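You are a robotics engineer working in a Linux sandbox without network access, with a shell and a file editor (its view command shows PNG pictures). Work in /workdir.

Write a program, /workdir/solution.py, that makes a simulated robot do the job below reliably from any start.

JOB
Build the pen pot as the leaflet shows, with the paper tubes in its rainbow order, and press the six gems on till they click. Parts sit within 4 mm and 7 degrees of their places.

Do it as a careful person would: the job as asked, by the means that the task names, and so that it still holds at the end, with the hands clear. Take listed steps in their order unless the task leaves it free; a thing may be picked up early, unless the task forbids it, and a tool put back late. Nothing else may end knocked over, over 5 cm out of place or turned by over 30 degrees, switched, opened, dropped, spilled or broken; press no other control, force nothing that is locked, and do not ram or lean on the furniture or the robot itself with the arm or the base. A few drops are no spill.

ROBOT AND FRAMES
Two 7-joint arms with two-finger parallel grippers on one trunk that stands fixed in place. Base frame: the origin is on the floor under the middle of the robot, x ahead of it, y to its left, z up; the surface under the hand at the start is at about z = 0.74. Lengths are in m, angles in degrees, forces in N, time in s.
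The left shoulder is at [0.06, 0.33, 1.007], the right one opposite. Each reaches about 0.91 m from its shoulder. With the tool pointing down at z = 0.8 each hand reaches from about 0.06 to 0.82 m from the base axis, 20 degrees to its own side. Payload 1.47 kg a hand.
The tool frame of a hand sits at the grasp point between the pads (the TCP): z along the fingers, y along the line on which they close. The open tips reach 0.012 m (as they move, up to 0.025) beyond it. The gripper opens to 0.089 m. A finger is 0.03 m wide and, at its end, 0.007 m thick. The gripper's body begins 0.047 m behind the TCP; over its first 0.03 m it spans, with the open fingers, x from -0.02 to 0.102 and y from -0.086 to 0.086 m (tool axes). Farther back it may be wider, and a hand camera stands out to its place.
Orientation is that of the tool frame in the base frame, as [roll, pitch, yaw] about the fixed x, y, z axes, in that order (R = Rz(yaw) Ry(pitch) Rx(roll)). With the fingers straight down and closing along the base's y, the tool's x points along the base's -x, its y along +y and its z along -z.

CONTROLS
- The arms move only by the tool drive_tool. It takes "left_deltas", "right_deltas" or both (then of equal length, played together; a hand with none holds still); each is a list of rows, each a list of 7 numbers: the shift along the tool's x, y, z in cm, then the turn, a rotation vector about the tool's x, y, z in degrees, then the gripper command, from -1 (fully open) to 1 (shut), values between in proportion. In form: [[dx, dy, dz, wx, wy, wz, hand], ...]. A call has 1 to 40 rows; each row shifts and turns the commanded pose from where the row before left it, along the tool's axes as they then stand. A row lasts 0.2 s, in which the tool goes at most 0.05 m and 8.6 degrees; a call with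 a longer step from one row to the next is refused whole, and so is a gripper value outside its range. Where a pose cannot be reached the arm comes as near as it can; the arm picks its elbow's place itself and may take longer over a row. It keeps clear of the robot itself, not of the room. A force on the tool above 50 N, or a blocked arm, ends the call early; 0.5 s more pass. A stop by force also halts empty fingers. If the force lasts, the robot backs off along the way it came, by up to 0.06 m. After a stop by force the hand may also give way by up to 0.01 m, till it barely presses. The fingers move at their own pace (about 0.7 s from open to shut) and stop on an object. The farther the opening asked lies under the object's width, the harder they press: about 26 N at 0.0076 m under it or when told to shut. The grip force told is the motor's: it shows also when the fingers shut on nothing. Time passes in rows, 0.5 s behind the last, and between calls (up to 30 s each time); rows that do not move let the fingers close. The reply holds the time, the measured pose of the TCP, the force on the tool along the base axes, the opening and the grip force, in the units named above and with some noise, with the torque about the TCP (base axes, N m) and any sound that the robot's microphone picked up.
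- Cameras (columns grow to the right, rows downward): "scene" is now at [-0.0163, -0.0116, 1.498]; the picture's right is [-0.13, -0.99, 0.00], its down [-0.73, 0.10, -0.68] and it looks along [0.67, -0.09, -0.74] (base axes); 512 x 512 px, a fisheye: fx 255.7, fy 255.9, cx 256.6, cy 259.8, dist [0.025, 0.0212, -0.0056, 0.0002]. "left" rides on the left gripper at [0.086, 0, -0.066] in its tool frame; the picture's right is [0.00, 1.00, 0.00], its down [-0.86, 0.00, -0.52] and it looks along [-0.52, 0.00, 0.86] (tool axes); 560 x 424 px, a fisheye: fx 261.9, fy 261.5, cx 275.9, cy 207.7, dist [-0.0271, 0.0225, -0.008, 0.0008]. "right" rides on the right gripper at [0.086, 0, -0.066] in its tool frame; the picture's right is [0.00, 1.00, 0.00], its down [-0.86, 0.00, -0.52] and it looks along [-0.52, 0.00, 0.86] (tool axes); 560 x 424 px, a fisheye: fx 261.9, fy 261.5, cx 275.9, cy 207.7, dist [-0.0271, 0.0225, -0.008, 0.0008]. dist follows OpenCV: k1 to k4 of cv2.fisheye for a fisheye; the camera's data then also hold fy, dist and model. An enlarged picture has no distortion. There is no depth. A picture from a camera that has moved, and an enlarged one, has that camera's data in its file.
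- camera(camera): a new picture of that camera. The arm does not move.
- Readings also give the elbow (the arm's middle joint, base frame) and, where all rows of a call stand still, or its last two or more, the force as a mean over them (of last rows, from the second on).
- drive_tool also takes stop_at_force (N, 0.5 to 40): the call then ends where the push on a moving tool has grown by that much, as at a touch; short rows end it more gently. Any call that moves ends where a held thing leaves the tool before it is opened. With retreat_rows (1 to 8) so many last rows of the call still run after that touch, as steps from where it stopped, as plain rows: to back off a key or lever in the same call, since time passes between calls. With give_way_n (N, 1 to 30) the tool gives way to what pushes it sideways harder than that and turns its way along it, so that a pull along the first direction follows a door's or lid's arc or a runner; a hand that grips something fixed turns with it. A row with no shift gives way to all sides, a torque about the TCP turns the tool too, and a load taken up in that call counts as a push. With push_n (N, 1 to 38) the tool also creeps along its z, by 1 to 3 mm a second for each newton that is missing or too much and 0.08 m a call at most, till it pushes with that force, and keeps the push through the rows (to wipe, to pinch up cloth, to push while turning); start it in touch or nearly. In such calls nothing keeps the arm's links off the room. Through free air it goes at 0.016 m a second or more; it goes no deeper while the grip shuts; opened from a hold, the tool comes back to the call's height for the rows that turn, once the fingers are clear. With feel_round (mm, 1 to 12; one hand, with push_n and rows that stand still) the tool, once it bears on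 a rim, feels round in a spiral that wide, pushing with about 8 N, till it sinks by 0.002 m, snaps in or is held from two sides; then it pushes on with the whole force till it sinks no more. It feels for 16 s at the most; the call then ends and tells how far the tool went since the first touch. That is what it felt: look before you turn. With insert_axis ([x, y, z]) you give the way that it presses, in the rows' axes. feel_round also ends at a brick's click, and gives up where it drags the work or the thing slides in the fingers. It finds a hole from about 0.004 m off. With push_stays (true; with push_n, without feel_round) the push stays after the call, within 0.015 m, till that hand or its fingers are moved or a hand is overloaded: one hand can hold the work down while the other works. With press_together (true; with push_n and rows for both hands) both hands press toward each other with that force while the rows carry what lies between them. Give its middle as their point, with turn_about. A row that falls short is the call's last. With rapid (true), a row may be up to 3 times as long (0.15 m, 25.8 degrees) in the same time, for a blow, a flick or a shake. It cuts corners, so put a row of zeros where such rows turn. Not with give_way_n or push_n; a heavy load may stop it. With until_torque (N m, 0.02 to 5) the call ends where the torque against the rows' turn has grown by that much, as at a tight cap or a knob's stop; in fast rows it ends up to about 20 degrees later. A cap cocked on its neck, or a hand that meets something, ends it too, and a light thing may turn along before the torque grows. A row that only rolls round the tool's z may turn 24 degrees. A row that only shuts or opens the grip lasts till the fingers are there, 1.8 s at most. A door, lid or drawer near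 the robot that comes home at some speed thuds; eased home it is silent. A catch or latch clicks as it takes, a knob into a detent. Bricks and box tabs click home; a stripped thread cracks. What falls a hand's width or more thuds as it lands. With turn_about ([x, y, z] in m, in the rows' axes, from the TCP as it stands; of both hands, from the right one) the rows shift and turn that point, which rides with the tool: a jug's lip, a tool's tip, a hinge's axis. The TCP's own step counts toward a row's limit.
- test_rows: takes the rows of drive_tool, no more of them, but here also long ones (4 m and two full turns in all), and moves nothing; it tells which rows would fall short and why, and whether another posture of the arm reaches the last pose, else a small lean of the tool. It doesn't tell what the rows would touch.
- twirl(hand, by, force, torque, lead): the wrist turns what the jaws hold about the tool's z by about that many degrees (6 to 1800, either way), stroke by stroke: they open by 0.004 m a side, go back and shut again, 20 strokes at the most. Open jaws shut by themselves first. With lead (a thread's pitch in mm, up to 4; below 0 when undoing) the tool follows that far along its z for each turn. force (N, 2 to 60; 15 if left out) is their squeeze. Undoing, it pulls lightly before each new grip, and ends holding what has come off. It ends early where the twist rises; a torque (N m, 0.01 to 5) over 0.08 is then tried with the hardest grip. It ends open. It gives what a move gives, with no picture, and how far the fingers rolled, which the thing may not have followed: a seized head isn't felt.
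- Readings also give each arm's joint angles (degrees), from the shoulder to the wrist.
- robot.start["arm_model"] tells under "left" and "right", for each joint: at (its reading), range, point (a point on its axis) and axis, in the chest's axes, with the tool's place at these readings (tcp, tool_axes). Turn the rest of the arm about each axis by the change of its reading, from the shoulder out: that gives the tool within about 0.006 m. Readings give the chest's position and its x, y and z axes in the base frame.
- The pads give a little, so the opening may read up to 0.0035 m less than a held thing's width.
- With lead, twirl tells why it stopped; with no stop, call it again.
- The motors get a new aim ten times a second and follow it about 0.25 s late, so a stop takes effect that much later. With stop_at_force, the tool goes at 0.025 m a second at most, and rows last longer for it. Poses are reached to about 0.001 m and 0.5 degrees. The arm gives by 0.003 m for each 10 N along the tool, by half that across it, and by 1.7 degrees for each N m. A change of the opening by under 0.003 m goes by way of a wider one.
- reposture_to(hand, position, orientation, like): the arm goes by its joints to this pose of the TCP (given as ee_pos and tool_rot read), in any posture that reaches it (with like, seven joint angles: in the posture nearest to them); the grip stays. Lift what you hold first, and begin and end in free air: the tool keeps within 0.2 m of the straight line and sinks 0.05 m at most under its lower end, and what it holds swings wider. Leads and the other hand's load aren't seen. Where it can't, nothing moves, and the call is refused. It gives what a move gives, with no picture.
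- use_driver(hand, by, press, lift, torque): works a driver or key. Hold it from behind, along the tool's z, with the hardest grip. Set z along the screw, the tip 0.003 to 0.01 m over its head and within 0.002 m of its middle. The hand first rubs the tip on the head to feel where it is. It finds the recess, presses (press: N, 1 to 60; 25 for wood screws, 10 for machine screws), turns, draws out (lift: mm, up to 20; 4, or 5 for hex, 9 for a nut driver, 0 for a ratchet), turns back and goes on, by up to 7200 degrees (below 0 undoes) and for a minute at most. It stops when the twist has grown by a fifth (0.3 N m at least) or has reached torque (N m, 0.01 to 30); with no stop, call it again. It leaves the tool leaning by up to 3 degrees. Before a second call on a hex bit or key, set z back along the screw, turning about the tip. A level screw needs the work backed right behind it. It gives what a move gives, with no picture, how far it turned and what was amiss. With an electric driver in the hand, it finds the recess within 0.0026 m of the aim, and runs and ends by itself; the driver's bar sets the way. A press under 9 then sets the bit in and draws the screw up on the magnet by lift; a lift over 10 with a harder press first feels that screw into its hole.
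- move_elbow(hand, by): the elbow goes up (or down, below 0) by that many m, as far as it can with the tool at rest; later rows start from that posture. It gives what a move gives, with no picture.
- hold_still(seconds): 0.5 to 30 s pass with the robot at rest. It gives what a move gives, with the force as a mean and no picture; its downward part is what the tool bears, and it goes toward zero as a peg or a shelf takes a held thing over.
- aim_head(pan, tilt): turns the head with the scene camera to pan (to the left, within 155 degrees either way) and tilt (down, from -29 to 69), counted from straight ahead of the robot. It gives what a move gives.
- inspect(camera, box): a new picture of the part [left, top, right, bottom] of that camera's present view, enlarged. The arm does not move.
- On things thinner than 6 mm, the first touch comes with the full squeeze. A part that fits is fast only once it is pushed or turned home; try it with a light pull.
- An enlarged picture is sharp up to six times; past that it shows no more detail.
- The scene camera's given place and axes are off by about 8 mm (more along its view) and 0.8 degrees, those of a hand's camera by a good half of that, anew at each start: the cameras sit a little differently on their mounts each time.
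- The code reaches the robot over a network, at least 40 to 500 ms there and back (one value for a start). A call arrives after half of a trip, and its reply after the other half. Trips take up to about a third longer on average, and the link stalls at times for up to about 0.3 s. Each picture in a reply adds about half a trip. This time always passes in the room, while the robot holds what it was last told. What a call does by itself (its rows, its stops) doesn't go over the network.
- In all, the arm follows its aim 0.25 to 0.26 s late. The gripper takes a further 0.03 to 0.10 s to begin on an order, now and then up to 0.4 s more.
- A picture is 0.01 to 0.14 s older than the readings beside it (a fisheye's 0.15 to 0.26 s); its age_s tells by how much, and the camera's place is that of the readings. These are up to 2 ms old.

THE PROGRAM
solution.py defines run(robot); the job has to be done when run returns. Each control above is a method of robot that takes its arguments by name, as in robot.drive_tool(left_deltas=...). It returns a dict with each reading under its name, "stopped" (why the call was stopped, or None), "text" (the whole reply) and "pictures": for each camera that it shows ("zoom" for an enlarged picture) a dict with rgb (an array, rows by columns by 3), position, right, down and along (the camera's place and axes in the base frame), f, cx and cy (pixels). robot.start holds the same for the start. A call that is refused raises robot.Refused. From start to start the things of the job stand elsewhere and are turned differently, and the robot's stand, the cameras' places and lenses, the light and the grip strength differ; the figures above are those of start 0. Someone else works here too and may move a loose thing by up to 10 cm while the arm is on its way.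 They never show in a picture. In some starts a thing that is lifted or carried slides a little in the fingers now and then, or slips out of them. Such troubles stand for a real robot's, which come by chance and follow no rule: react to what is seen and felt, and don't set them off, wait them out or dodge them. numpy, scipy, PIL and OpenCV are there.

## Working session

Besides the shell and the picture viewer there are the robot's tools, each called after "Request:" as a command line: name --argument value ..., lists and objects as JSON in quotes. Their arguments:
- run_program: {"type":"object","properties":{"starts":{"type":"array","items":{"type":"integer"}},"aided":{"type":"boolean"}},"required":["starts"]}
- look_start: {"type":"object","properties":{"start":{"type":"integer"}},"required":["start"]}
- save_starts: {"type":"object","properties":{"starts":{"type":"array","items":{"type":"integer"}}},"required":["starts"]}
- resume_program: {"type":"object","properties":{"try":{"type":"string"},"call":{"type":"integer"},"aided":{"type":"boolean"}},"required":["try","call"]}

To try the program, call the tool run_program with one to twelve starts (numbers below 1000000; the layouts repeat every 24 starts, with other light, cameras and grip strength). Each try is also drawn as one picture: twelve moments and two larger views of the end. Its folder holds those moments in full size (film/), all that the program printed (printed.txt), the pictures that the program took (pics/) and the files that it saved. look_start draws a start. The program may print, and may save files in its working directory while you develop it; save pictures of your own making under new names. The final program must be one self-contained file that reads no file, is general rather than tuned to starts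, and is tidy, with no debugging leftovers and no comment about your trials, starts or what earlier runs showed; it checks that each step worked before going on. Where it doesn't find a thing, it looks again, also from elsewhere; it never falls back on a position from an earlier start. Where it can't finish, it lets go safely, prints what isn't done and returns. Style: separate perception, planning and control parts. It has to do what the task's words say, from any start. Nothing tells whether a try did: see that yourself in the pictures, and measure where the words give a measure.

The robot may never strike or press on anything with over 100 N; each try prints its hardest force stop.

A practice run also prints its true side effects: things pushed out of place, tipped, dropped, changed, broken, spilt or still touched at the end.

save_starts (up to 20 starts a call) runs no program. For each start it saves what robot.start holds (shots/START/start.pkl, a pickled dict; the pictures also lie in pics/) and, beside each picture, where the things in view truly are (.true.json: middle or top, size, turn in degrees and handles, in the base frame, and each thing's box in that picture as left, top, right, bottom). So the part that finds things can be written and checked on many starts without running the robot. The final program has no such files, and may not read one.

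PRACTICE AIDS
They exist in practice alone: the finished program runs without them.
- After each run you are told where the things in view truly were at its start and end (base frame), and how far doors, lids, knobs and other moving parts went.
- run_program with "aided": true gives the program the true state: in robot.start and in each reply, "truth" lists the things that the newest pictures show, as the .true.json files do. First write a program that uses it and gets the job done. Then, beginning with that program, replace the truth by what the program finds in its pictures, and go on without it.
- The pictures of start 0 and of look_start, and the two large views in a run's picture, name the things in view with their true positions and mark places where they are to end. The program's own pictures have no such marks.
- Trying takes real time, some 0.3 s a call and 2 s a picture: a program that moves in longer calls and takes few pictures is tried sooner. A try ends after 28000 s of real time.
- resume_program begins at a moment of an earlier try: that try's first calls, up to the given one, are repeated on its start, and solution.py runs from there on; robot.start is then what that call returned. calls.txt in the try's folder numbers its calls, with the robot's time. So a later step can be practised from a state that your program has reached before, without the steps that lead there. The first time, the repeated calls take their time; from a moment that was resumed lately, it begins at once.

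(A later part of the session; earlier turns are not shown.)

```bash
cd /workdir && cat src/b_perception.py
```

```text
# ======================================================================================================
# Perception
# ======================================================================================================

MAT_RGB = np.array([178.0, 150.0, 108.0])  # pictures are balanced so that the mat has this colour
HUES = {  # hue, its half range, least and most saturation
    "red": (0, 14, 0.50, 2), "orange": (22, 7, 0.58, 2), "yellow": (49, 9, 0.55, 2),
    "green": (120, 50, 0.30, 2), "blue": (218, 25, 0.22, 2), "purple": (278, 28, 0.25, 2),
    "pink": (328, 18, 0.40, 2), "brown": (30, 8, 0.51, 2), "cream": (42, 25, 0.09, 0.28),
}
LYING = toward(np.arange(0, 180, 5.0))


def ramp(x, middle, width):
    return np.clip((x - middle) / width + 0.5, 0, 1)


def blurred(image, sigma):
    return cv2.GaussianBlur(image, (0, 0), sigma)


def sample(image, pixels, outside=0.0):
    """The image's values at an array of sub-pixel places."""
    flat = pixels.reshape(-1, 2).astype(np.float32)
    block = np.vstack([flat, np.zeros((-len(flat) % 1024, 2), np.float32)]).reshape(-1, 1024, 2)
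    values = cv2.remap(image, block, None, cv2.INTER_LINEAR, borderValue=(outside,) * 4)
    return values.reshape(-1, *image.shape[2:])[:len(flat)].reshape(pixels.shape[:-1] + image.shape[2:])


def covers(polygon, pixel):
    return cv2.pointPolygonTest(polygon, tuple(pixel), False) >= 0


class View:
    """An undistorted picture and the pose of the camera that took it."""

    def __init__(self, rgb, camera, focal, centre, tool=None):
        self.rgb, self.camera, self.focal, self.centre = rgb, camera, focal, np.array(centre, float)
        self.tool = tool
        self.screens = []
        self._shares = {}

    def project(self, points):
        local = (np.asarray(points) - self.camera.p) @ self.camera.R
        return self.centre + self.focal * local[..., :2] / np.maximum(local[..., 2:], 1e-3)

    def on_level(self, pixels, z):
        flat = (np.asarray(pixels) - self.centre) / self.focal
        rays = np.concatenate([flat, np.ones_like(flat[..., :1])], -1) @ self.camera.R.T
        return self.camera.p + rays * (z - self.camera.p[2]) / np.minimum(rays[..., 2:], -1e-3)

    def scale(self, point):
        """Pixels a metre at this point."""
        return self.focal / max((point - self.camera.p) @ self.camera.axis, 1e-3)

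    def shows(self, pixels):
        return np.all((pixels >= 0) & (pixels <= np.array(self.rgb.shape[1::-1]) - 1), axis=-1)

    def tinted(self, gains):
        return View(self.rgb * np.float32(gains), self.camera, self.focal, self.centre, self.tool)

    def silhouette(self, points):
        return cv2.convexHull(np.round(self.project(points)).clip(-30000, 30000).astype(np.int32))

    def without(self, things):
        """The view with these sets of points painted over in grey."""
        view = self.tinted(1)
        view.screens = [self.silhouette(points) for points in things]
        for screen in view.screens:
            cv2.fillConvexPoly(view.rgb, screen, (128, 128, 128))
        return view

    def has_in_sight(self, part, others):
        """Whether the part lies in the picture, with neither a screen nor one of the others before it."""
        distance = np.linalg.norm(part.top - self.camera.p)
        screens = self.screens + [self.silhouette(other.hull) for other in others
                                  if other is not part and np.linalg.norm(other.top - self.camera.p) < distance]
        pixels = self.project(part.hull[::3])
        hidden = [any(covers(screen, pixel) for screen in screens) for pixel in pixels]
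        return self.shows(self.project(part.surroundings(0.008))).all() and np.mean(hidden) < 0.2

    @cached_property
    def hsv(self):
        return cv2.split(cv2.cvtColor(blurred(self.rgb, 0.8), cv2.COLOR_RGB2HSV))

    @cached_property
    def redness(self):
        return np.log((self.rgb[..., 0] + 12) / (self.rgb[..., 1] + 12))

    def share(self, colour):
        """How far each pixel has this colour, 0 to 1."""
        if colour not in self._shares:
            hue, saturation, value = self.hsv
            if colour == "black":
                share = ramp(-value, -85, 30) * ramp(-saturation * value, -22, 10)
            else:
                middle, spread, least, most = HUES[colour]
                if colour in ("red", "orange"):  # shade makes orange deeper and redder, the mat's sheen makes red paler
                    hue = hue + 25 * (saturation - 0.75)
                share = (ramp(-np.abs(wrap(hue - middle)), -spread, spread / 2) * ramp(saturation, least, 0.08)
                         * ramp(-saturation, -most, 0.08) * ramp(saturation * value, 12, 8))
            self._shares[colour] = share.astype(np.float32)
        return self._shares[colour]

    def spots(self, colour, spacing):
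        """Pixels of this colour, on a grid."""
        step = max(1, int(spacing))
        return np.argwhere(self.share(colour)[::step, ::step] > 0.4)[:, ::-1] * float(step)


def fisheye_pixels(lens, camera, points):
    """Where the points lie in the plain picture of a camera with this lens."""
    local = camera.inverse()(points)
    off_axis = np.hypot(local[:, 0], local[:, 1]) + 1e-9
    angle = np.arctan2(off_axis, local[:, 2])
    radius = angle * np.polyval([*lens["dist"][::-1], 1], angle ** 2)
    return local[:, :2] * (radius / off_axis)[:, None] * (lens["f"], lens["fy"]) + (lens["cx"], lens["cy"])


def stitch(views, corners, focal):
    """One picture from several enlargements of the same camera, just wide enough for the corners."""
    pixels = View(None, views[0].camera, focal, (0, 0)).project(corners)
    centre, size = -pixels.min(0), np.ptp(pixels, axis=0).astype(int)
    whole = np.zeros((size[1], size[0], 3), np.float32)
    for view in sorted(views, key=lambda v: v.focal):
        k = focal / view.focal
        warp = np.column_stack([k * np.eye(2), centre - k * view.centre])
        cv2.warpAffine(view.rgb, warp, tuple(map(int, size)), whole, borderMode=cv2.BORDER_TRANSPARENT)
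    return View(whole, views[0].camera, focal, centre)


def white_balance(view, base):
    """Gains that give the mat round the base its standard colour."""
    pixels = view.project(base + np.vstack([ring(r, 0, 90) for r in (0.065, 0.075, 0.085)]))
    colours = sample(view.rgb, pixels[view.shows(pixels)])
    brightness = colours.sum(axis=1)
    return (MAT_RGB / np.median(colours[brightness >= np.median(brightness)], axis=0)).astype(np.float32)


# ---------------------------------------------- Finding -----------------------------------------------

def best_of(scores, places, least, spacing, count=8):
    """Indices of the highest scores that keep their distance from each other."""
    chosen, scores = [], scores.copy()
    while len(chosen) < count and len(scores) and scores.max() > least:
        chosen.append(int(scores.argmax()))
        scores[apart(places, places[chosen[-1]]) < spacing] = -1
    return chosen


def find_discs(view, level, inside, outside):
    """Places on a level where the picture is black at the offsets inside and not at those outside.

    Returns (score, place), the best first.
    """
    black = view.share("black")
    scale = view.scale(view.on_level(np.array(black.shape[::-1]) / 2, level))
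    spots = view.spots("black", 0.008 * scale)
    cells = np.round(view.on_level(spots, level)[:, None, :2] / 0.008 + ring(4, 0, 8)[:, :2]).reshape(-1, 2)
    cells = np.unique(cells[np.abs(cells).max(axis=1) < 150], axis=0)
    if not len(cells):
        return []

    def contrast(places):
        return (sample(black, view.project(places[:, None] + inside)).mean(axis=1)
                - sample(black, view.project(places[:, None] + outside), 0.5).mean(axis=1))

    places = np.column_stack([cells * 0.008, np.full(len(cells), level)])
    fine = np.mgrid[-6:7, -6:7, :1].reshape(3, -1).T * 0.001
    found = []
    for i in best_of(contrast(places), places, 0.1, 0.04):
        scores = contrast(places[i] + fine)
        found.append((float(scores.max()), places[i] + fine[scores >= scores.max() - 0.02].mean(axis=0)))
    return sorted(found, key=lambda f: -f[0])


def find_base(view, mat):
    """The middle of the base at mat level: a black disc with a ring of pale pegs; None if not seen."""
    inside = np.vstack([ring(0.041, 0, 24), ring(0.006, 0, 6), ring(0.0485, 0, 24)])
    pegs = ring(PEG_CIRCLE, PEG_HEIGHT - BASE_HEIGHT - 0.006, 60)
    rated = []
    for score, place in find_discs(view, mat + BASE_HEIGHT, inside, ring(0.059, -0.004, 32)):
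        middle = sample(view.share("black"), view.project(place + ring(0.004, 0, 8))).mean()
        pale = 1 - sample(view.share("black"), view.project(place + pegs), 1.0).mean()
        if score > 0.35 and middle > 0.3 and pale > 0.25:
            rated.append((score, place - BASE_HEIGHT * UP))
    return rated[0][1] if rated else None


def find_collars(view, mat):
    inside = np.vstack([ring(0.023, 0, 16), ring(0.031, 0, 20), ring(0.040, 0, 32)])
    outside = np.vstack([ring(0.054, -0.009, 32), ring(0.008, -0.004, 8), ring(0.003, -0.004, 3)])
    return [Part(COLLAR, "black", Pose(place - COLLAR.height * UP), score)
            for score, place in find_discs(view, mat + COLLAR.height, inside, outside) if score > 0.4]


def rod_contrast(view, kind, colour, middles, axis):
    """How much better the colour fills the outline of each cylinder than the band round it."""
    sight = unit(middles - view.camera.p)
    side = unit(np.cross(axis, sight))
    along = np.cross(sight, side)
    bulge = np.cross(axis, side)
    bulge *= np.sign(dot(bulge, along))
    half, r, gap = axis * kind.height / 2, kind.radius, 0.003
    inside = [half * s + side * r * t for s in np.linspace(-1, 1, 7) for t in (-0.5, 0, 0.5)]
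    inside += [(half + bulge * r * 0.6) * s for s in (-1, -1, 1, 1)]
    flanks = [half * s + side * (r + gap) * t for s in np.linspace(-0.9, 0.9, 5) for t in (-1, 1)]
    ends = [(half + bulge * r + along * gap * t) * s for s in (-1, 1) for t in (0.7, 2)]

    def mean(offsets):
        return sample(view.share(colour), view.project(middles + np.array(offsets))).mean(axis=0)

    return mean(inside) - 0.7 * mean(flanks) - 0.3 * mean(ends)


def top_contrast(view, kind, colour, tops):
    """How much better the colour fills the top of each standing cylinder than the band beyond it."""
    face = ring((kind.radius + kind.bore) / 2, 0, 8)[:, None]
    beyond = (kind.radius + 0.003) * toward(heading(tops - view.camera.p) + np.linspace(-90, 90, 5)[:, None])
    inside, outside = (sample(view.share(colour), view.project(tops + offsets)) for offsets in (face, beyond))
    return inside.mean(axis=0) - outside.mean(axis=0)


def rod_spots(view, kind, colour, mat):
    scale = view.scale(view.on_level(np.array(view.rgb.shape[1::-1]) / 2, mat + kind.height / 2))
    return view.spots(colour, max(0.002, kind.radius / 6) * scale)


def find_standing(view, kind, colour, mat):
    """Upright tubes or liners. Their sides mirror the mat when seen from above, so the tops count double."""
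    tops = view.on_level(rod_spots(view, kind, colour, mat), mat + kind.height)
    if not len(tops):
        return []
    middles = tops - kind.height / 2 * UP
    scores = (top_contrast(view, kind, colour, tops) + rod_contrast(view, kind, colour, middles, UP)) / 2
    return [part_about(kind, colour, middles[i], UP, float(scores[i]))
            for i in best_of(scores, middles, 0.35, 2 * kind.radius)]


def find_lying(view, kind, colour, mat):
    """Tubes or liners that lie on their sides."""
    places = view.on_level(rod_spots(view, kind, colour, mat), mat + kind.radius)
    rods = []
    for axis in LYING if len(places) else ():
        spine = places + np.multiply.outer(np.linspace(-0.45, 0.45, 5), axis * kind.height)[:, None]
        middles = places[sample(view.share(colour), view.project(spine)).mean(axis=0) > 0.5]
        if len(middles):
            scores = rod_contrast(view, kind, colour, middles, axis)
            rods += [(scores[i], middles[i], axis) for i in best_of(scores, middles, 0.35, 2 * kind.radius, 4)]
    if not rods:
        return []
    scores, middles, axes = map(np.array, zip(*rods))
    return [part_about(kind, colour, middles[i], axes[i], float(scores[i]))
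            for i in best_of(scores, middles, 0.35, 2 * kind.radius)]


def find_gems(view, mat):
    """Pink patches, taken for standing gems and rated by how near their size is to a gem's."""
    _, _, stats, centres = cv2.connectedComponentsWithStats((view.share("pink") > 0.5).astype(np.uint8))
    gems = []
    for area, centre in zip(stats[1:, cv2.CC_STAT_AREA], centres[1:]):
        place = view.on_level(centre, mat + 0.008)
        size = area / (2.7 * (GEM.radius * view.scale(place)) ** 2)
        if 0.04 < size < 4:
            gems.append(Part(GEM, "pink", Pose(place - 0.008 * UP), min(size, 1.0)))
    return sorted(gems, key=lambda gem: -gem.score)


def explained(view, part, others, margin=0.0):
    """Whether the patch of the picture that shows the part may belong to one of the others."""
    outlines = [view.silhouette(other.surroundings(margin)) for other in others]
    spine = view.project(np.linspace(part.pose.p, part.top, 9))
    return np.mean([any(covers(polygon, pixel) for polygon in outlines) for pixel in spine]) > 0.4


def distinct(view, parts):
    """The parts, best first, without those that only explain the same patch of the picture again."""
    kept = []
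    for part in sorted(parts, key=lambda p: -p.score):
        if not explained(view, part, kept):
            kept.append(part)
    return kept


def find_parts(view, kind, colour, mat):
    """Likely places of such parts, the best first; good to a few millimetres."""
    if kind is GEM:
        return find_gems(view, mat)
    if kind is COLLAR:
        return find_collars(view, mat)
    lying = [replace(rod, score=rod.score - 0.2) for rod in find_lying(view, kind, colour, mat)]
    return distinct(view, find_standing(view, kind, colour, mat) + lying)


def find_leaflet(view, base):
    """The leaflet, from the lower edge of the cream patch behind the base; None if not seen."""
    cell = 0.002
    grid = np.moveaxis(np.mgrid[0.08:0.45:cell, -0.5:0.5:cell, :1], 0, -1)[:, :, 0] + base - MAT_THICKNESS * UP
    cream = (blurred(sample(view.share("cream"), view.project(grid)), 1) > 0.5).astype(np.uint8)
    cream = cv2.morphologyEx(cream, cv2.MORPH_OPEN, np.ones((5, 5), np.uint8))
    count, labels, stats, _ = cv2.connectedComponentsWithStats(cream)
    large = [i for i in range(1, count) if stats[i, cv2.CC_STAT_AREA] * cell ** 2 > 0.004]
    if not large:
        return None
    hull = cv2.approxPolyDP(cv2.convexHull(cv2.findNonZero(np.isin(labels, large).astype(np.uint8))), 3, True)
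    corners = grid[hull[:, 0, 1], hull[:, 0, 0]]
    edges = [(a, b) for a, b in zip(corners, np.roll(corners, 1, axis=0))
             if 0.3 < abs(a[1] - b[1]) < 0.6 and abs(a[0] - b[0]) < 0.5 * abs(a[1] - b[1])]
< truncated lines 310-362 >
...ithin their spacing, from the pale dots they make on the black base."""
    angles = np.arange(360.0)
    tips = view.project(base + PEG_CIRCLE * toward(angles) + (PEG_HEIGHT - 0.002) * UP)
    return np.sum(sample(view.hsv[2], tips) * np.exp(12j * np.radians(angles)))


def calibrate(shots, mounts, base):
    """Fit the hand cameras' mounts and the base's pose to the beads.

    shots holds (side, view, bead pixels). Returns the mounts, the pose and the typical misfit.
    """
    sides = sorted(mounts)
    spread = np.r_[np.tile([0.006] * 3 + [0.8] * 3, len(sides)), 0.02, 0.02, 0.005, 2.0]
    phase = np.degrees(np.angle(sum(peg_phase(view, find_beads(view, base)[1]) for _, view, _ in shots))) / 12

    def unpack(x):
        step = x * spread
        fitted = {side: mounts[side].nudged(step[6 * i:6 * i + 6]) for i, side in enumerate(sides)}
        return fitted, base + step[-4:-1], phase + step[-1]

    def misfit(x, by_angle=True):
        fitted, middle, angle = unpack(x)
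        errors = []
        for side, view, pixels in shots:
            seen = View(None, view.tool @ fitted[side], view.focal, view.centre)
            places = seen.on_level(pixels, middle[2] + BEAD_HEIGHT) - middle
            errors.append(np.hypot(places[:, 0], places[:, 1]) - BEAD_CIRCLE)
            if by_angle:
                errors.append(BEAD_CIRCLE * np.radians(wrap(heading(places) - angle, 360 / BEAD_COUNT)))
        return np.concatenate(errors)

    x = np.zeros(len(spread))
    for noise in (0.01, 0.002, 0.0005):
        x = robust_fit(lambda x: misfit(x, False) / noise, x, (noise / 0.0005) ** 2 * 0.1)
    x = robust_fit(lambda x: misfit(x) / 0.0005, x, 0.1, 6)
    fitted, middle, angle = unpack(x)
    return fitted, Pose(middle, turn(UP, angle)), np.median(np.abs(misfit(x)))


def outline(view, part):
    """Points of the part, in its own frame, where the view should show an edge, and the edges' normals."""
    kind, pose = part.kind, part.pose
    eye = pose.inverse()(view.camera.p)
    off_axis = math.hypot(eye[0], eye[1]) + 1e-9
    outward = ring(1.0, 0, 60)
    profile = np.array([(kind.bore, kind.profile[0][1]), *kind.profile, (kind.bore, kind.height)])
    faces = unit(np.diff(profile, axis=0)[:, ::-1] * (1, -1))
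    facing = [(n[0] * (outward @ eye - r) + n[1] * (eye[2] - h)) / np.linalg.norm(eye - h * UP)
              for n, (r, h) in zip(faces, profile)]
    points, tangents = [], []
    for i, (r, h) in enumerate(profile):
        seen = np.max(facing[max(i - 1, 0):i + 1], axis=0) > (0.3 if r == kind.bore else 0.0)
        if r:
            points.append(r * outward[seen] + h * UP)
            tangents.append(np.cross(UP, outward[seen]))
    for n, (r0, h0), (r1, h1) in zip(faces[1:-1], profile[1:], profile[2:]):
        grazing = (r0 - n[1] / n[0] * (eye[2] - h0)) / off_axis
        for side in (-1, 1) if abs(grazing) < 0.9 else ():
            way = toward(heading(eye) + side * math.degrees(math.acos(grazing)))
            count = min(30, round(6 * (h1 - h0) / kind.radius)) + 2
            points.append(np.linspace(r0 * way + h0 * UP, r1 * way + h1 * UP, count)[1:-1])
            tangents.append(np.tile(unit((r1 - r0) * way + (h1 - h0) * UP), (count - 2, 1)))
    points, tangents = np.vstack(points), np.vstack(tangents)
    pixels = view.project(pose(points))
    normals = unit(view.project(pose(points + 1e-4 * tangents)) - pixels)[:, ::-1] * (1, -1)
    return points[view.shows(pixels)], normals[view.shows(pixels)]


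def edge_image(view, part):
    """The picture in which the part's edges stand out best, scaled so that a clear edge is a step of 1."""
    image = np.sqrt(view.rgb) / 1.5
    if part.kind is GEM:
        image = np.dstack([image, 5 * view.redness.clip(0.05, 0.6)])
    return blurred(image.astype(np.float32), 1.0)


def edge_strength(image, pixels, normals):
    step = sample(image, pixels + 1.5 * normals, np.nan) - sample(image, pixels - 1.5 * normals, np.nan)
    return np.nan_to_num(np.linalg.norm(step, axis=-1))


def nearest_edges(image, pixels, normals, span):
    """For each point, the way along its normal to the clearest edge near it, and that edge's strength."""
    ways = np.arange(-math.ceil(span) - 1, math.ceil(span) + 1.1, 0.5)
    strength = edge_strength(image, pixels[:, None] + ways[:, None] * normals[:, None], normals[:, None])
    crest = (strength[:, 1:-1] >= strength[:, :-2]) & (strength[:, 1:-1] > strength[:, 2:])
    best = (np.sqrt(strength[:, 1:-1]) * crest * np.exp(-0.5 * (ways[1:-1] / span) ** 2)).argmax(axis=1)
    rows = np.arange(len(best))
    before, here, after = (strength[rows, best + k] for k in range(3))
    fine = np.clip(0.5 * (before - after) / (before - 2 * here + after - 1e-9), -1, 1)
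    return ways[best + 1] + 0.5 * fine, here * crest[rows, best]


def edge_support(view, image, part):
    """The share of the part's outline along which the picture has an edge."""
    points, normals = outline(view, part)
    if len(points) < 20:
        return 0.0
    tolerance = 0.7 + 0.0003 * view.scale(part.middle)
    ways, strength = nearest_edges(image, view.project(part.pose(points)), normals, 2 * tolerance)
    return float(np.mean(ramp(strength, 0.3, 0.3) * (np.abs(ways) < tolerance)))


def shift_onto_edges(view, image, part, steps):
    """The part after that one of the shifts which lays its outline on the most edges."""
    points, normals = outline(view, part)
    if len(points) < 20:
        return part
    pixels = view.project(part.pose(points) + steps[:, None])
    scores = np.sqrt(np.minimum(edge_strength(image, pixels, normals), 2)).mean(axis=1)
    return part.at(part.pose.shifted(steps[scores.argmax()]))


def studs_seen(view, collar):
    """Which of the collar's studs show near their places, and their pixels."""
    pixels = glints(view, 0.005, collar.top)
    if not len(pixels):
        return np.zeros(0, int), pixels
    distances = np.linalg.norm(view.project(collar.pose(STUD_GLINTS))[:, None] - pixels, axis=-1)
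    seen = np.flatnonzero(distances.min(axis=1) < 0.003 * view.scale(collar.top))
    return seen, pixels[distances.argmin(axis=1)[seen]]


def turned_to_studs(view, collar):
    """The collar turned about its axis until its studs lie on those in the picture."""
    local = collar.pose.inverse()(view.on_level(glints(view, 0.005, collar.top), collar.top[2] + 0.003))
    local = local[np.abs(np.hypot(local[:, 0], local[:, 1]) - STUD_CIRCLE) < 0.004]
    if not len(local):
        return collar
    offsets = wrap(heading(local)[:, None] - heading(local), 60)
    leader = (np.abs(offsets) < 6).sum(axis=0).argmax()
    angle = wrap(heading(local[leader]) + np.median(offsets[np.abs(offsets[:, leader]) < 6, leader]), 60)
    return collar.at(collar.pose @ Pose(R=turn(UP, angle)))


def fit_outline(view, image, part, play, axes=np.eye(3), pivot=None, prior=None):
    """Fit the part's pose to the picture. It may leave the prior by about play: three shifts, three turns."""
    prior = prior or part.pose
    pivot = prior((0, 0, part.kind.height / 2)) if pivot is None else pivot
    play = np.maximum(play, 1e-6)
    spin = part.pose.R @ prior.R.T
    x = np.r_[(part.pose.p - pivot - spin @ (prior.p - pivot)) @ axes, turn_between(np.eye(3), spin) @ axes] / play
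    scale = view.scale(part.middle)
    studs, stud_pixels = studs_seen(view, part) if part.kind is COLLAR else (np.zeros(0, int), np.zeros((0, 2)))
    for span in (0.0012, 0.0009, 0.0006, 0.0004, 0.0004):
        points, normals = outline(view, part)
        if len(points) < 20:
            break
        pixels = view.project(part.pose(points))
        ways, strength = nearest_edges(image, pixels, normals, 1 + span * scale)
        edges = pixels + ways[:, None] * normals
        trust = np.r_[0.2 * ramp(strength, 0.3, 0.4), np.ones(2 * len(studs))]

        def misfit(x):
            pose = prior.nudged(x * play, axes, pivot)
            return np.r_[dot(view.project(pose(points)) - edges, normals)[:, 0],
                         (view.project(pose(STUD_GLINTS[studs])) - stud_pixels).ravel()] / (0.5 + 0.2 * span * scale)

        x = robust_fit(misfit, x, trust, 2)
        part = part.at(prior.nudged(x * play, axes, pivot))
    return replace(part, score=edge_support(view, image, part))


def flat_steps(span, count, axes=np.eye(3)[:2]):
    """Shifts on a square grid in the plane of two axes."""
    return np.mgrid[-count:count + 1, -count:count + 1].reshape(2, -1).T * (span / count) @ axes


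def measure_at(view, guess, play, span=0.004):
    """The part that lies within about span of the guess, seen from above."""
    image = edge_image(view, guess)
    part = shift_onto_edges(view, image, guess, flat_steps(span, round(span / 0.0004)))
    if part.kind is COLLAR:
        part = turned_to_studs(view, part)
    return fit_outline(view, image, part, play)


def shows_colour(view, part):
    """Whether the part's top has its colour in the picture."""
    kind = part.kind
    face = ring((kind.radius + kind.bore) / 2, kind.height, 24)
    return sample(view.share(part.colour), view.project(part.pose(face))).mean() > 0.25


def pink_patches(view, gem):
    """Where this gem would show pink, and where the picture shows pink near it."""
    def painted(points):
        return cv2.fillConvexPoly(np.zeros(view.rgb.shape[:2], np.uint8), view.silhouette(gem.pose(points)), 1)

    circles = [ring(r, h, 24) for r, h in GEM.profile]
    pink = painted(np.vstack(circles[1:]))
    if gem.pose.inverse()(view.camera.p)[2] < CUP_HEIGHT:
        pink &= 1 - painted(np.vstack(circles[:2]))
    return pink, (view.redness > 0.36) & painted(1.6 * GEM.hull - 0.003 * UP)


def pink_overlap(view, gem):
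    expected, seen = pink_patches(view, gem)
    return np.count_nonzero(expected & seen) / max(np.count_nonzero(expected | seen), 1)


def onto_pink(view, gem):
    """The gem moved, at its level, until the pink it would show is centred on the pink that is there."""
    for _ in range(3):
        moments = [cv2.moments(patch, True) for patch in pink_patches(view, gem)]
        if not all(m["m00"] for m in moments):
            break
        expected, seen = (view.on_level(np.array([m["m10"], m["m01"]]) / m["m00"], gem.middle[2]) for m in moments)
        gem = gem.at(gem.pose.shifted(seen - expected))
    return replace(gem, score=pink_overlap(view, gem))


def gem_attitudes(view, gem, mat):
    """The likeliest ways in which a gem may lie to show the pink patch at which this one was found."""
    pixel = view.project(gem.pose.p + 0.008 * UP)

    def laid(axis, floor):
        stone = view.on_level(pixel, floor + rest_height(GEM, axis) + 0.002 * axis[2])
        return onto_pink(view, part_about(GEM, "pink", stone - 0.002 * axis, axis))

    floors = (mat, mat - MAT_THICKNESS)
    standing = max((laid(UP, floor) for floor in floors), key=lambda way: way.score)
    if standing.score > 0.9:
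        return [standing]
    on_side = toward(np.arange(0, 360, 15.0))
    toppled = [laid(axis, floor) for axis in np.vstack([on_side, unit(on_side - UP), -UP]) for floor in floors]
    return [standing] + sorted(toppled, key=lambda way: -way.score)[:5]


def on_floor(camera, part, level):
    """The part moved along the line of sight until it rests on this level."""
    ray = part.middle - camera.p
    return part.at(part.pose.shifted(ray * (level - part.lowest) / ray[2]))


def measure_loose(view, guess, mat):
    """The guess made exact, and set on the mat or the table where it rests on one of them."""
    lean = 5 if guess.kind is COLLAR else 2
    spin = 10 if guess.kind is COLLAR or not guess.stands else 0
    rise = 0 if guess.kind in (TUBE, LINER) and guess.stands else 0.006
    part = measure_at(view, guess, [0.01, 0.01, rise, lean, lean, spin], 0.0012 if guess.kind is GEM else 0.004)
    if part.lowest > mat + 0.006:
        return part
    level = min(mat, mat - MAT_THICKNESS, key=lambda z: abs(z - part.lowest))
    part = on_floor(view.camera, part, level)
    if part.kind is not TUBE and part.pose.tilt < 2.5:
        part, lean = part.at(Pose(part.pose.p, tipped_to(part.pose.axis).T @ part.pose.R)), 0
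        part = part.at(part.pose.shifted((level - part.lowest) * UP))
    return fit_outline(view, edge_image(view, part), part, [0.01, 0.01, 0.001 * (lean > 2), lean, lean, spin])


def sight(view, like, mat, within):
    """The part of this kind and colour that lies nearest to where it was thought to be, or None."""
    kind, colour = like.kind, like.colour
    if kind in (TUBE, LINER):
        groups = [find(view, kind, colour, mat) for find in (find_standing, find_lying)]
    else:
        groups = [[part for part in find_parts(view, kind, colour, mat) if part.score > 0.1]]
    guesses = []
    for group in groups:
        near = [part for part in group if apart(part.middle, like.middle) < within]
        guesses += sorted(near, key=lambda part: apart(part.middle, like.middle) / 0.1 - part.score)[:1]
    if kind is LINER:
        guesses += [on_floor(view.camera, guess, mat - MAT_THICKNESS) for guess in guesses]
    if kind is GEM and guesses:
        guesses = gem_attitudes(view, guesses[0], mat)
    parts = [measure_loose(view, guess, mat) for guess in guesses]
    if kind is GEM:
        parts = [replace(part, score=(part.score + pink_overlap(view, part)) / 2) for part in parts]
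    return max((part for part in parts if part.score > 0.4), key=lambda part: part.score, default=None)


def measure_held(view, part, pivot):
    """A part between the fingers. It is taken to sit as before, unless the picture speaks clearly against that.

    It may have slid along the pads, most likely downward, or turned about the pivot between them.
    """
    axes, image = view.tool.R, edge_image(view, part)
    level = np.column_stack([np.cross(axes[:, 1], -UP), axes[:, 1], -UP])
    spin = 2 if part.kind is COLLAR else 0.3
    firm = fit_outline(view, image, part, [0.0007, 0.0005, 0.0003, spin, max(spin, 0.7), spin], axes, pivot)
    doubt = 0.14 if part.kind is GEM else 0.06  # a gem's circles lie so close that a wrong fit finds edges too
    if firm.score > 1 - 1.5 * doubt:
        return firm
    sunk = shift_onto_edges(view, image, part, np.arange(-0.003, 0.012, 0.0005)[:, None] * -UP)
    sunk = fit_outline(view, image, sunk, [0.0005, 0.0005, 0.005, spin, 2, spin], level, pivot, part.pose)
    angles = np.linspace(-1, 1, 13) * (30 if part.kind is GEM else 12)
    steps = flat_steps(0.01, 12, axes.T[::2])
    trials = [shift_onto_edges(view, image, part.at(part.pose.nudged(np.r_[0, 0, 0, 0, angle, 0], axes, pivot)), steps)
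              for angle in angles]
    trials.sort(key=lambda trial: -edge_support(view, image, trial))
    slid = max((fit_outline(view, image, trial, [0.005, 0.0005, 0.005, spin, 10, spin], axes, pivot, part.pose)
                for trial in trials[:3]), key=lambda trial: trial.score)
    return max((firm, 0), (sunk, doubt / 2), (slid, doubt), key=lambda way: way[0].score - way[1])[0]
```

```bash
cd /workdir && sed -n 305,366p src/b_perception.py
```

```text
        return None
    hull = cv2.approxPolyDP(cv2.convexHull(cv2.findNonZero(np.isin(labels, large).astype(np.uint8))), 3, True)
    corners = grid[hull[:, 0, 1], hull[:, 0, 0]]
    edges = [(a, b) for a, b in zip(corners, np.roll(corners, 1, axis=0))
             if 0.3 < abs(a[1] - b[1]) < 0.6 and abs(a[0] - b[0]) < 0.5 * abs(a[1] - b[1])]
    if not edges:
        return None
    a, b = min(edges, key=lambda edge: edge[0][0] + edge[1][0])
    facing = turn(UP, wrap(heading(a - b) - 90, 180))
    return Leaflet(Pose((a + b) / 2 - 0.005 * facing[:, 0], facing), apart(a, b) / 2 + 0.015)


# --------------------------------------------- Measuring ----------------------------------------------

def robust_fit(misfit, x, trust=1.0, rounds=4):
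    """Least squares that lets outliers go; misfits and unknowns both come in units of their spread."""
    for _ in range(rounds):
        errors = misfit(x)
        slopes = np.column_stack([(misfit(x + step) - errors) / 1e-4 for step in 1e-4 * np.eye(len(x))])
        step = np.zeros(len(x))
        for _ in range(5):
            weighted = slopes.T * trust / (1 + (errors + slopes @ step) ** 2)
            step = -np.linalg.solve(weighted @ slopes + np.eye(len(x)), weighted @ errors + x)
        x = x + step
    return x


def glints(view, size, point):
    """Pixels of the pale grey dots, of about this size, that lie on black: beads and studs."""
    sigma = 0.28 * size * view.scale(point)
    grey = np.minimum(view.rgb.min(axis=2), 130)
    peak = blurred(grey, sigma) - blurred(grey, 2.8 * sigma)
    window = np.ones((2 * int(1.5 * sigma) + 1,) * 2, np.uint8)
    _, saturation, _ = view.hsv
    rows, columns = np.nonzero((peak == cv2.dilate(peak, window)) & (peak > 5) & (saturation < 0.3)
                               & (blurred(view.share("black"), 4 * sigma) > 0.3))
    pixels = np.column_stack([columns, rows]).astype(float)
    if len(pixels):
        for step in np.eye(2):
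            before, here, after = (sample(peak, pixels + k * step) for k in (-1, 0, 1))
            pixels += np.outer(np.clip(0.5 * (before - after) / (before - 2 * here + after - 1e-9), -1, 1), step)
    return pixels


def find_beads(view, near):
    """Pixels of the beads round the base's rim, and the middle of their circle."""
    pixels = glints(view, 0.003, near)
    places = view.on_level(pixels, near[2] + BEAD_HEIGHT)
    trials = near + np.mgrid[-20:21, -20:21, :1].reshape(3, -1).T * 0.0015
    distances = apart(trials[:, None], places[None])
    radii = BEAD_CIRCLE * np.linspace(0.94, 1.06, 7)
    hits = np.abs(distances - radii[:, None, None]) < 0.0016
    radius, trial = np.unravel_index(hits.sum(axis=2).argmax(), hits.shape[:2])
    return pixels[hits[radius, trial]], trials[trial]


def peg_phase(view, base):
    """Direction of the pegs, within their spacing, from the pale dots they make on the black base."""
    angles = np.arange(360.0)
    tips = view.project(base + PEG_CIRCLE * toward(angles) + (PEG_HEIGHT - 0.002) * UP)
    return np.sum(sample(view.hsv[2], tips) * np.exp(12j * np.radians(angles)))
```

```bash
cd /workdir && cat src/c_planning.py
```

```text
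# ======================================================================================================
# Planning
# ======================================================================================================

# ----------------------------------------- What is known so far ---------------------------------------

class Bench:
    """The work: where the base and the leaflet stand, what is built and what still lies about."""

    def __init__(self, base, leaflet):
        self.base, self.leaflet = base, leaflet
        self.built, self.loose, self.pegs = [], [], []
        self.blanks = []  # guesses that a close look did not bear out

    @property
    def mat(self):
        return self.base.p[2]

    @property
    def steps_left(self):
        return STEPS[len(self.built):]

    @property
    def ceiling(self):
        """Hands and loads travel above this height."""
        return self.mat + 0.02 + max([RING_HEIGHT] + [part.top[2] - self.mat for part in self.built])

    @property
    def pot(self):
        return np.vstack([self.base(ring(BASE_RADIUS + 0.003, z)) for z in (0, BASE_HEIGHT)]
                         + [self.base(BASE_SHELL)] + [part.hull for part in self.built])

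    def floor(self, points, margin=0.0):
        """The height of the mat or of the table under each point."""
        local = self.base.inverse()(points)[..., :2]
        on_mat = np.all((local > MAT_BOUNDS[0] - margin) & (local < MAT_BOUNDS[1] + margin), axis=-1)
        return self.mat - MAT_THICKNESS * ~on_mat

    def seat(self, step):
        """Where the part of this step belongs."""
        kind = STEPS[step][0]
        if kind is TUBE:
            return self.base @ Pose(PEG_CIRCLE * toward(FIRST_PEG + 30 * step) + BASE_HEIGHT * UP)
        if kind is LINER:
            return self.base @ Pose(BASE_HEIGHT * UP)
        if kind is COLLAR:
            return self.base @ Pose(COLLAR_SEAT * UP, turn(UP, FIRST_PEG))
        return Pose(self.collar.pose(STUDS[step - STEPS.index((GEM, "pink"))]))

    @property
    def collar(self):
        step = STEPS.index((COLLAR, "black"))
        return self.built[step] if step < len(self.built) else Part(COLLAR, "black", self.seat(step))

    def finished(self):
        """The bench as it will be with the pot built up to the collar and the tubes' store empty."""
        bench = Bench(self.base, self.leaflet)
        bench.built = [Part(*STEPS[step], self.seat(step)) for step in range(STEPS.index((GEM, "pink")))]
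        bench.loose = [part for part in self.loose if part.kind is GEM]
        bench.pegs = self.pegs + [Part(STORE_PEG, "", part.pose) for part in self.loose if part.kind is TUBE]
        return bench

    def obstacles(self, without=None):
        """Points on everything that stands on the mat or the table."""
        parts = [part for part in self.built + self.loose + self.pegs if part is not without]
        studs = [part.pose(STUDS + STUD_HEIGHT * UP) for part in parts if part.kind is COLLAR]
        return np.vstack([self.base(BASE_SHELL), *studs] + [part.pose(part.kind.shell) for part in parts])

    def free_spots(self, part):
        """Places on the mat before the base with room round them, the roomiest first."""
        spots = self.base([(x, y, 0) for x in (-0.13, -0.09) for y in np.arange(-0.3, 0.31, 0.05)])
        room = apart(spots[:, None], self.obstacles(part)).min(axis=1)
        worth = np.minimum(room, 0.09) - 0.05 * apart(spots, self.base.p) - 0.02 * apart(spots, part.middle)
        return spots[best_of(worth, spots, 0.01 + part.kind.radius, 0.08, 3)]

    def known(self, kind, colour):
        return [part for part in self.loose if (part.kind, part.colour) == (kind, colour)]

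    def revise(self, old, new=None):
        self.loose = [part for part in self.loose if part is not old] + [new] * (new is not None)

    def notice(self, view, screens=()):
        """Bring the list of loose parts up to date with a picture. Screens are things that block the view."""
        view = view.without([self.pot, self.leaflet.corners, *screens])
        loose = []
        for kind, colour in dict.fromkeys(self.steps_left):
            unseen = [part for part in self.known(kind, colour) if not view.has_in_sight(part, self.loose)]
            settled = unseen + [part for part in self.blanks if (part.kind, part.colour) == (kind, colour)]
            found = find_parts(view, kind, colour, self.mat)
            found = [on_floor(view.camera, part, self.floor(part.middle)) for part in found]
            found = [part for part in found if self.within_bounds(part) and not explained(view, part, settled, 0.01)]
            loose += sorted(unseen + found, key=lambda part: -part.score)[:self.steps_left.count((kind, colour))]
        self.loose = loose

    def within_bounds(self, part):
        x, y, _ = self.base.inverse()(part.middle)
        return -0.25 < x < 0.3 and abs(y) < 0.6 and self.leaflet.clearance(part.middle) > -0.01


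# ------------------------------------------- Hands and arms -------------------------------------------

SHOULDERS = {"left": np.array([0.06, 0.33, 1.007]), "right": np.array([0.06, -0.33, 1.007])}
UPPER_ARM, FOREARM, WRIST_OFFSET, HAND_LENGTH = 0.298, 0.351, 0.076, 0.247
LONGEST_STRETCH = 0.635
FINGER = 0.015  # half its width
WIDE_OPEN = 0.089


def attitude(bearing, lean):
    """Fingers down, with the camera's side toward the bearing and the tips leaning that way."""
    return turn(UP, bearing) @ turn(LEFT, -lean) * (1, -1, -1)


def twist_of(side, tool):
    """How far the hand's bearing is from the direction in which the arm reaches out."""
    return wrap(heading(tool.R[:, 1]) + 90 - heading(tool.p - SHOULDERS[side]))


def tip_reach(opening):
    """How far the fingertips stand out beyond the TCP."""
    return float(np.interp(opening, [0.025, 0.043, 0.06, 0.075, WIDE_OPEN], [0.0252, 0.0238, 0.0212, 0.0175, 0.0125]))


@lru_cache
def hand_boxes(opening):
    """The hand as boxes in the tool frame, each by its limits in x, y and z: fingertips first, wrist last."""
    tip, gap = tip_reach(opening), opening / 2
    finger = [(0.007, -0.013, 0), (0.016, -0.040, -0.013), (0.030, -0.055, -0.040)]
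    boxes = [[(-FINGER, FINGER), sorted((side * gap, side * (gap + thick))), (tip + back, tip + front)]
             for thick, back, front in finger for side in (-1, 1)]
    knuckles = max(gap + 0.046, 0.057)
    return np.array(boxes + [
        [(-0.027, 0.027), (-knuckles, knuckles), (-0.080, tip - 0.052)],
        [(-0.060, 0.043), (-0.056, 0.056), (-0.140, -0.073)],
        [(0.060, 0.111), (-0.019, 0.019), (-0.100, -0.049)],
        [(-0.048, 0.048), (-0.053, 0.053), (-0.290, -0.140)]])


@lru_cache
def hand_corners(opening):
    return np.array([list(product(*box)) for box in hand_boxes(opening)])


def wrist_of(side, tool):
    joint = tool.p - HAND_LENGTH * tool.axis
    outward = joint - SHOULDERS[side]
    return joint - WRIST_OFFSET * unit(outward - (outward @ tool.axis) * tool.axis)


def stretch_of(side, tool):
    return np.linalg.norm(wrist_of(side, tool) - SHOULDERS[side])


def excess(value, limit, scale):
    return (max(value - limit, 0) / scale) ** 2


def bend_of(side, tool):
    """The angle between forearm and hand. Where it passes through zero, the wrist turns over."""
    reach = wrist_of(side, tool) - SHOULDERS[side]
    stretch = np.linalg.norm(reach)
    at_wrist = math.acos(min((FOREARM ** 2 + stretch ** 2 - UPPER_ARM ** 2) / (2 * FOREARM * stretch), 1))
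    return angle_between(reach, tool.axis) - math.degrees(at_wrist) - 13


def strain(side, tool):
    """How awkward this pose is for the arm; it climbs steeply toward the limits and is infinite beyond them."""
    wrist = wrist_of(side, tool)
    reach = wrist - SHOULDERS[side]
    stretch, twist = np.linalg.norm(reach), abs(twist_of(side, tool))
    if not 0.24 < stretch < LONGEST_STRETCH + 0.008 or twist > 132 or wrist[0] < 0.2:
        return math.inf
    bend, across = bend_of(side, tool), -heading(reach) * np.sign(SHOULDERS[side][1])
    if bend < 5:
        return math.inf
    return (excess(stretch, 0.58, 0.04) + excess(stretch, LONGEST_STRETCH - 0.005, 0.002) + excess(-stretch, -0.34, 0.06)
            + excess(-bend, -30, 7) + excess(across, 46, 4) + (twist / 100) ** 2 + excess(twist, 120, 3))


def clearance(bench, side, tool, opening, points):
    """The gap between the hand and the nearest of the points, the leaflet and the floor."""
    corners, boxes = tool(hand_corners(opening)), hand_boxes(opening)
    over_floor = corners[..., 2] - bench.floor(corners, 0.002)
    if over_floor[:2].min() < 0.001:
        return 0.0
    near = (apart(points, tool.p) < 0.2) & (points[:, 2] > corners[..., 2].min() - 0.0015)
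    local = tool.inverse()(points[near])[:, None]
    outside = np.maximum(np.maximum(boxes[..., 0] - local, local - boxes[..., 1]), 0)
    wrist = wrist_of(side, tool)
    return min(math.sqrt(np.sum(outside ** 2, axis=-1).min(initial=1)), over_floor[6:].min(),
               bench.leaflet.clearance(corners).min() - 0.005, wrist[2] - bench.mat - 0.07,
               np.linalg.norm(points - wrist, axis=1).min() - 0.07)


def cruising(bench, tool, opening, load=None):
    """The pose raised, where need be, until the hand and its load are above everything on the table."""
    lowest = tool(hand_corners(opening))[..., 2].min()
    if load:
        lowest = min(lowest, load.at(tool @ load.pose).lowest)
    return tool.shifted(max(bench.ceiling - lowest, 0) * UP)


def hovering(tool, opening, part):
    """The pose raised until the fingertips are a little above the part."""
    return tool.shifted((part.hull[:, 2].max() + 0.022 - tool(hand_corners(opening))[..., 2].min()) * UP)


def drawn_in(bench, side, tool, opening):
    """The pose brought back toward the shoulder until it is within reach and clear of the leaflet."""
    back = 0.005 * toward(heading(SHOULDERS[side] - tool.p))
    for _ in range(60):
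        if (stretch_of(side, tool) < LONGEST_STRETCH
                and bench.leaflet.clearance(tool(hand_corners(opening))).min() > 0.008):
            break
        tool = tool.shifted(back)
    return tool


def crossing(bench, side, start, end, opening, load):
    """Poses that lead from one pose to another over everything, without winding up the wrist."""
    bearings = [twist_of(side, pose) + heading(pose.p - SHOULDERS[side]) for pose in (start, end)]
    first, last = (turn(UP, -bearing) @ pose.R for bearing, pose in zip(bearings, (start, end)))
    leaning = turn_between(first, last)
    angle = math.hypot(bearings[1] - bearings[0], np.linalg.norm(leaning))
    count = math.ceil(max(np.linalg.norm(end.p - start.p) / 0.04, angle / 7.5, 1))
    poses = [Pose(start.p + s * (end.p - start.p), turn(UP, np.interp(s, (0, 1), bearings)) @ first @ turn(leaning, s))
             for s in np.arange(1, count) / count]
    return [drawn_in(bench, side, cruising(bench, pose, opening, load), opening) for pose in poses] + [end]


def viewpoint(bench, side, mount, target, twist=0, lean=25, drop=0.0):
    """A pose of the open hand from which its camera sees the target; as far below the ceiling as is safe."""
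    points = bench.obstacles()
    for slant, depth in product(range(lean, -16, -5), np.linspace(drop, 0, 1 + round(drop / 0.02))):
        R = attitude(heading(target - SHOULDERS[side]) + twist, slant)
        tool = cruising(bench, Pose(target, R), WIDE_OPEN).shifted(-depth * UP)
        camera = tool @ mount
        aimed_at = camera.p + camera.axis * (target[2] - camera.p[2]) / camera.axis[2]
        tool = drawn_in(bench, side, tool.shifted(target - aimed_at), WIDE_OPEN)
        if bend_of(side, tool) > 22 and (not depth or clearance(bench, side, tool, WIDE_OPEN, points) > 0.025):
            break
    return tool


def nearer_side(point):
    return "left" if point[1] > 0 else "right"


# ----------------------------------------------- Grips ------------------------------------------------

@dataclass(frozen=True)
class Hold:
    """How a kind of part is held."""
    level: float  # the height on the standing part from which the pads bear downward
    depth: float  # how far the fingers reach below that level
    width: float  # the opening when it is held
    wide: float  # the opening to take it
    loose: float  # the opening to let go of it
    aside: float = 0.0  # from the TCP to the part's axis, along the line on which the fingers close


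HOLDS = {
    TUBE: Hold(TUBE.height, 0.012, 0.014, 0.034, 0.022),
    LINER: Hold(LINER.height, 0.013, 0.0425, 0.064, 0.056),
    COLLAR: Hold(COLLAR.height, 0.0135, 0.0335, 0.046, 0.046, 0.0264),  # by its wall, one finger in the bore
    GEM: Hold(0.009, 0.007, 0.014, 0.028, 0.020),
}
SLIDE = 0.0165
AWKWARD = 14  # a move that costs more is better made in two


@dataclass
class Move:
    side: str
    pick: Pose
    goals: list
    cost: float


def pad_point(lean, depth, centred, opening):
    """The point between the pads that lies this far above their lowest corner, well inside their edges."""
    sin, cos = abs(math.sin(math.radians(lean))), math.cos(math.radians(lean))
    slope = max(sin / cos, 1e-6)
    if centred:
        along = (min(2 * FINGER * cos, depth / slope) - depth * slope) / 2
    else:
        along = np.clip(0.3 * depth / slope, 0.003, FINGER * cos)
    x = along * cos + depth * sin - FINGER
    return np.array([x if lean >= 0 else -x, 0, tip_reach(opening) - depth * cos + along * sin])


def squared_up(part):
    """The part in a frame that suits the planner: quite upright, or with a level y axis where it lies."""
    if not part.stands:
        return part.at(Pose(part.pose.p, turn(UP, heading(part.pose.axis)) @ turn(LEFT, part.pose.tilt)))
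    if part.kind is COLLAR:
        return part
    held = np.array([0, 0, HOLDS[part.kind].level])
    R = tipped_to(part.pose.axis) if part.pose.tilt > 4 else np.eye(3)
    return part.at(Pose(part.pose(held) - R @ held, R))


def picks(part):
    """Poses in which a hand may take the part, each with a measure of how little it is liked."""
    kind, hold = part.kind, HOLDS[part.kind]
    if part.stands:
        frame, held = tipped_to(part.pose.axis), part.pose((0, 0, hold.level))
        for bearing, lean, aside in product(range(-180, 180, 15), range(-24, 37, 6), {hold.aside, -hold.aside}):
            depth = min(hold.depth, 0.007 + abs(lean) / 3000) if kind is COLLAR else hold.depth
            R = frame @ attitude(bearing, lean)
            pad = pad_point(lean, depth, kind is COLLAR, hold.width) + aside * LEFT
            yield Pose(held - R @ pad, R), ((lean - 8) / 20) ** 2
    elif kind is not COLLAR:
        held = part.pose((0, 0, max(hold.level - 0.015, hold.level / 2)))
        depth = min(held[2] - part.lowest - 0.002, hold.depth)
        for flip, lean in product((0, 180), range(-40, 56, 5)):
            R = attitude(heading(part.pose.axis) + flip, lean)
            yield Pose(held - R @ pad_point(lean, depth, True, hold.width), R), (lean / 60) ** 2


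def following(pick, before, after):
    """The pick pose for a part that proves to lie a little differently."""
    held = (0, 0, HOLDS[after.kind].level)
    hinge = np.cross(before.pose.axis, after.pose.axis)
    swing = turn(unit(hinge), angle_between(before.pose.axis, after.pose.axis))
    return Pose(after.pose(held) + swing @ (pick.p - before.pose(held)), swing @ pick.R)


def gripped(tool, part):
    """The part's pose in the tool's frame once the fingers have drawn it into their middle."""
    grip = tool.inverse() @ squared_up(part).pose
    hold, square = HOLDS[part.kind], unit(grip.axis * (1, 0, 1))
    R = turn(unit(np.cross(grip.axis, square)), angle_between(grip.axis, square)) @ grip.R
    held = grip((0, 0, hold.level))
    held[1] = math.copysign(hold.aside, held[1])
    return Pose(held - hold.level * square, R)


def spins(kind, pose):
    """The poses in which such a part looks the same as in this one."""
    return [pose @ Pose(R=turn(UP, angle)) for angle in range(0, 360, 60 if kind is COLLAR else 15)]


def release_poses(bench, step):
    """Where the part of this step is let go. Tubes and the liner slide the last bit, which fingers cannot."""
    kind = STEPS[step][0]
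    return spins(kind, bench.seat(step).shifted(SLIDE * (kind in (TUBE, LINER)) * UP))


def resting_poses(bench, part):
    """Poses just over free spots of the mat. A fallen gem is righted in stages, and falls the last of each."""
    tilt = 0 if part.stands or part.kind is not GEM else 90 if part.pose.tilt > 110 else 22
    poses = [Pose(spot, turn(UP, angle) @ turn(LEFT, tilt))
             for spot in bench.free_spots(part) for angle in range(0, 360, 15 if part.stands else 10)]
    return [pose.shifted((bench.mat + 0.001 - part.at(pose).lowest) * UP) for pose in poses]


class Judge:
    """Rates poses of a hand that takes a part or puts it down."""

    def __init__(self, bench, kind, without):
        self.bench, self.kind, self.points, self.costs = bench, kind, bench.obstacles(without), {}

    def cost(self, side, tool, opening, grip):
        key = side, opening, *np.round(tool.p, 4), *np.round(tool.R[:, :2].ravel(), 3)
        if key not in self.costs:
            cost = strain(side, tool)
            if cost < math.inf:
                cost = max(cost, strain(side, cruising(self.bench, tool, opening, Part(self.kind, "", grip))))
            if cost < math.inf:
                gap = clearance(self.bench, side, tool, opening, self.points)
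                cost += excess(-gap, -0.012, 0.004) + excess(-gap, -0.003, 0.0005) if gap > 0.001 else math.inf
            self.costs[key] = cost
        return self.costs[key]

    def best_goal(self, side, tool, grip, goals):
        """The cost and the goal to which a hand that is at tool can best bring its load."""
        places = [goal @ grip.inverse() for goal in goals]
        costs = [self.cost(side, place, HOLDS[self.kind].loose, grip) + angle_between(place.R[:, 1], tool.R[:, 1]) / 150
                 for place in places]
        return min(zip(costs, goals), key=lambda pair: pair[0], default=(math.inf, None))


def plan_move(bench, part, goals, hands):
    """The easiest way to take the part to one of the goals with one grip, or None.

    hands gives the present pose of each hand.
    """
    judge, part, wide = Judge(bench, part.kind, part), squared_up(part), HOLDS[part.kind].wide
    options = []
    for (pick, dislike), (side, tool) in product(picks(part), hands.items()):
        cost = judge.cost(side, pick, wide, pick.inverse() @ part.pose)
        if cost < math.inf:
            way = apart(pick.p, tool.p) / 0.5 + np.linalg.norm(turn_between(tool.R, pick.R)) / 100
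            options.append(Move(side, pick, goals, cost + dislike + way))
    best = None
    for move in sorted(options, key=lambda move: move.cost):
        if best and move.cost > best.cost - 0.3:
            break
        cost = move.cost + judge.best_goal(move.side, move.pick, move.pick.inverse() @ part.pose, goals)[0]
        if cost < (best.cost if best else math.inf):
            best = replace(move, cost=cost)
    return best
```

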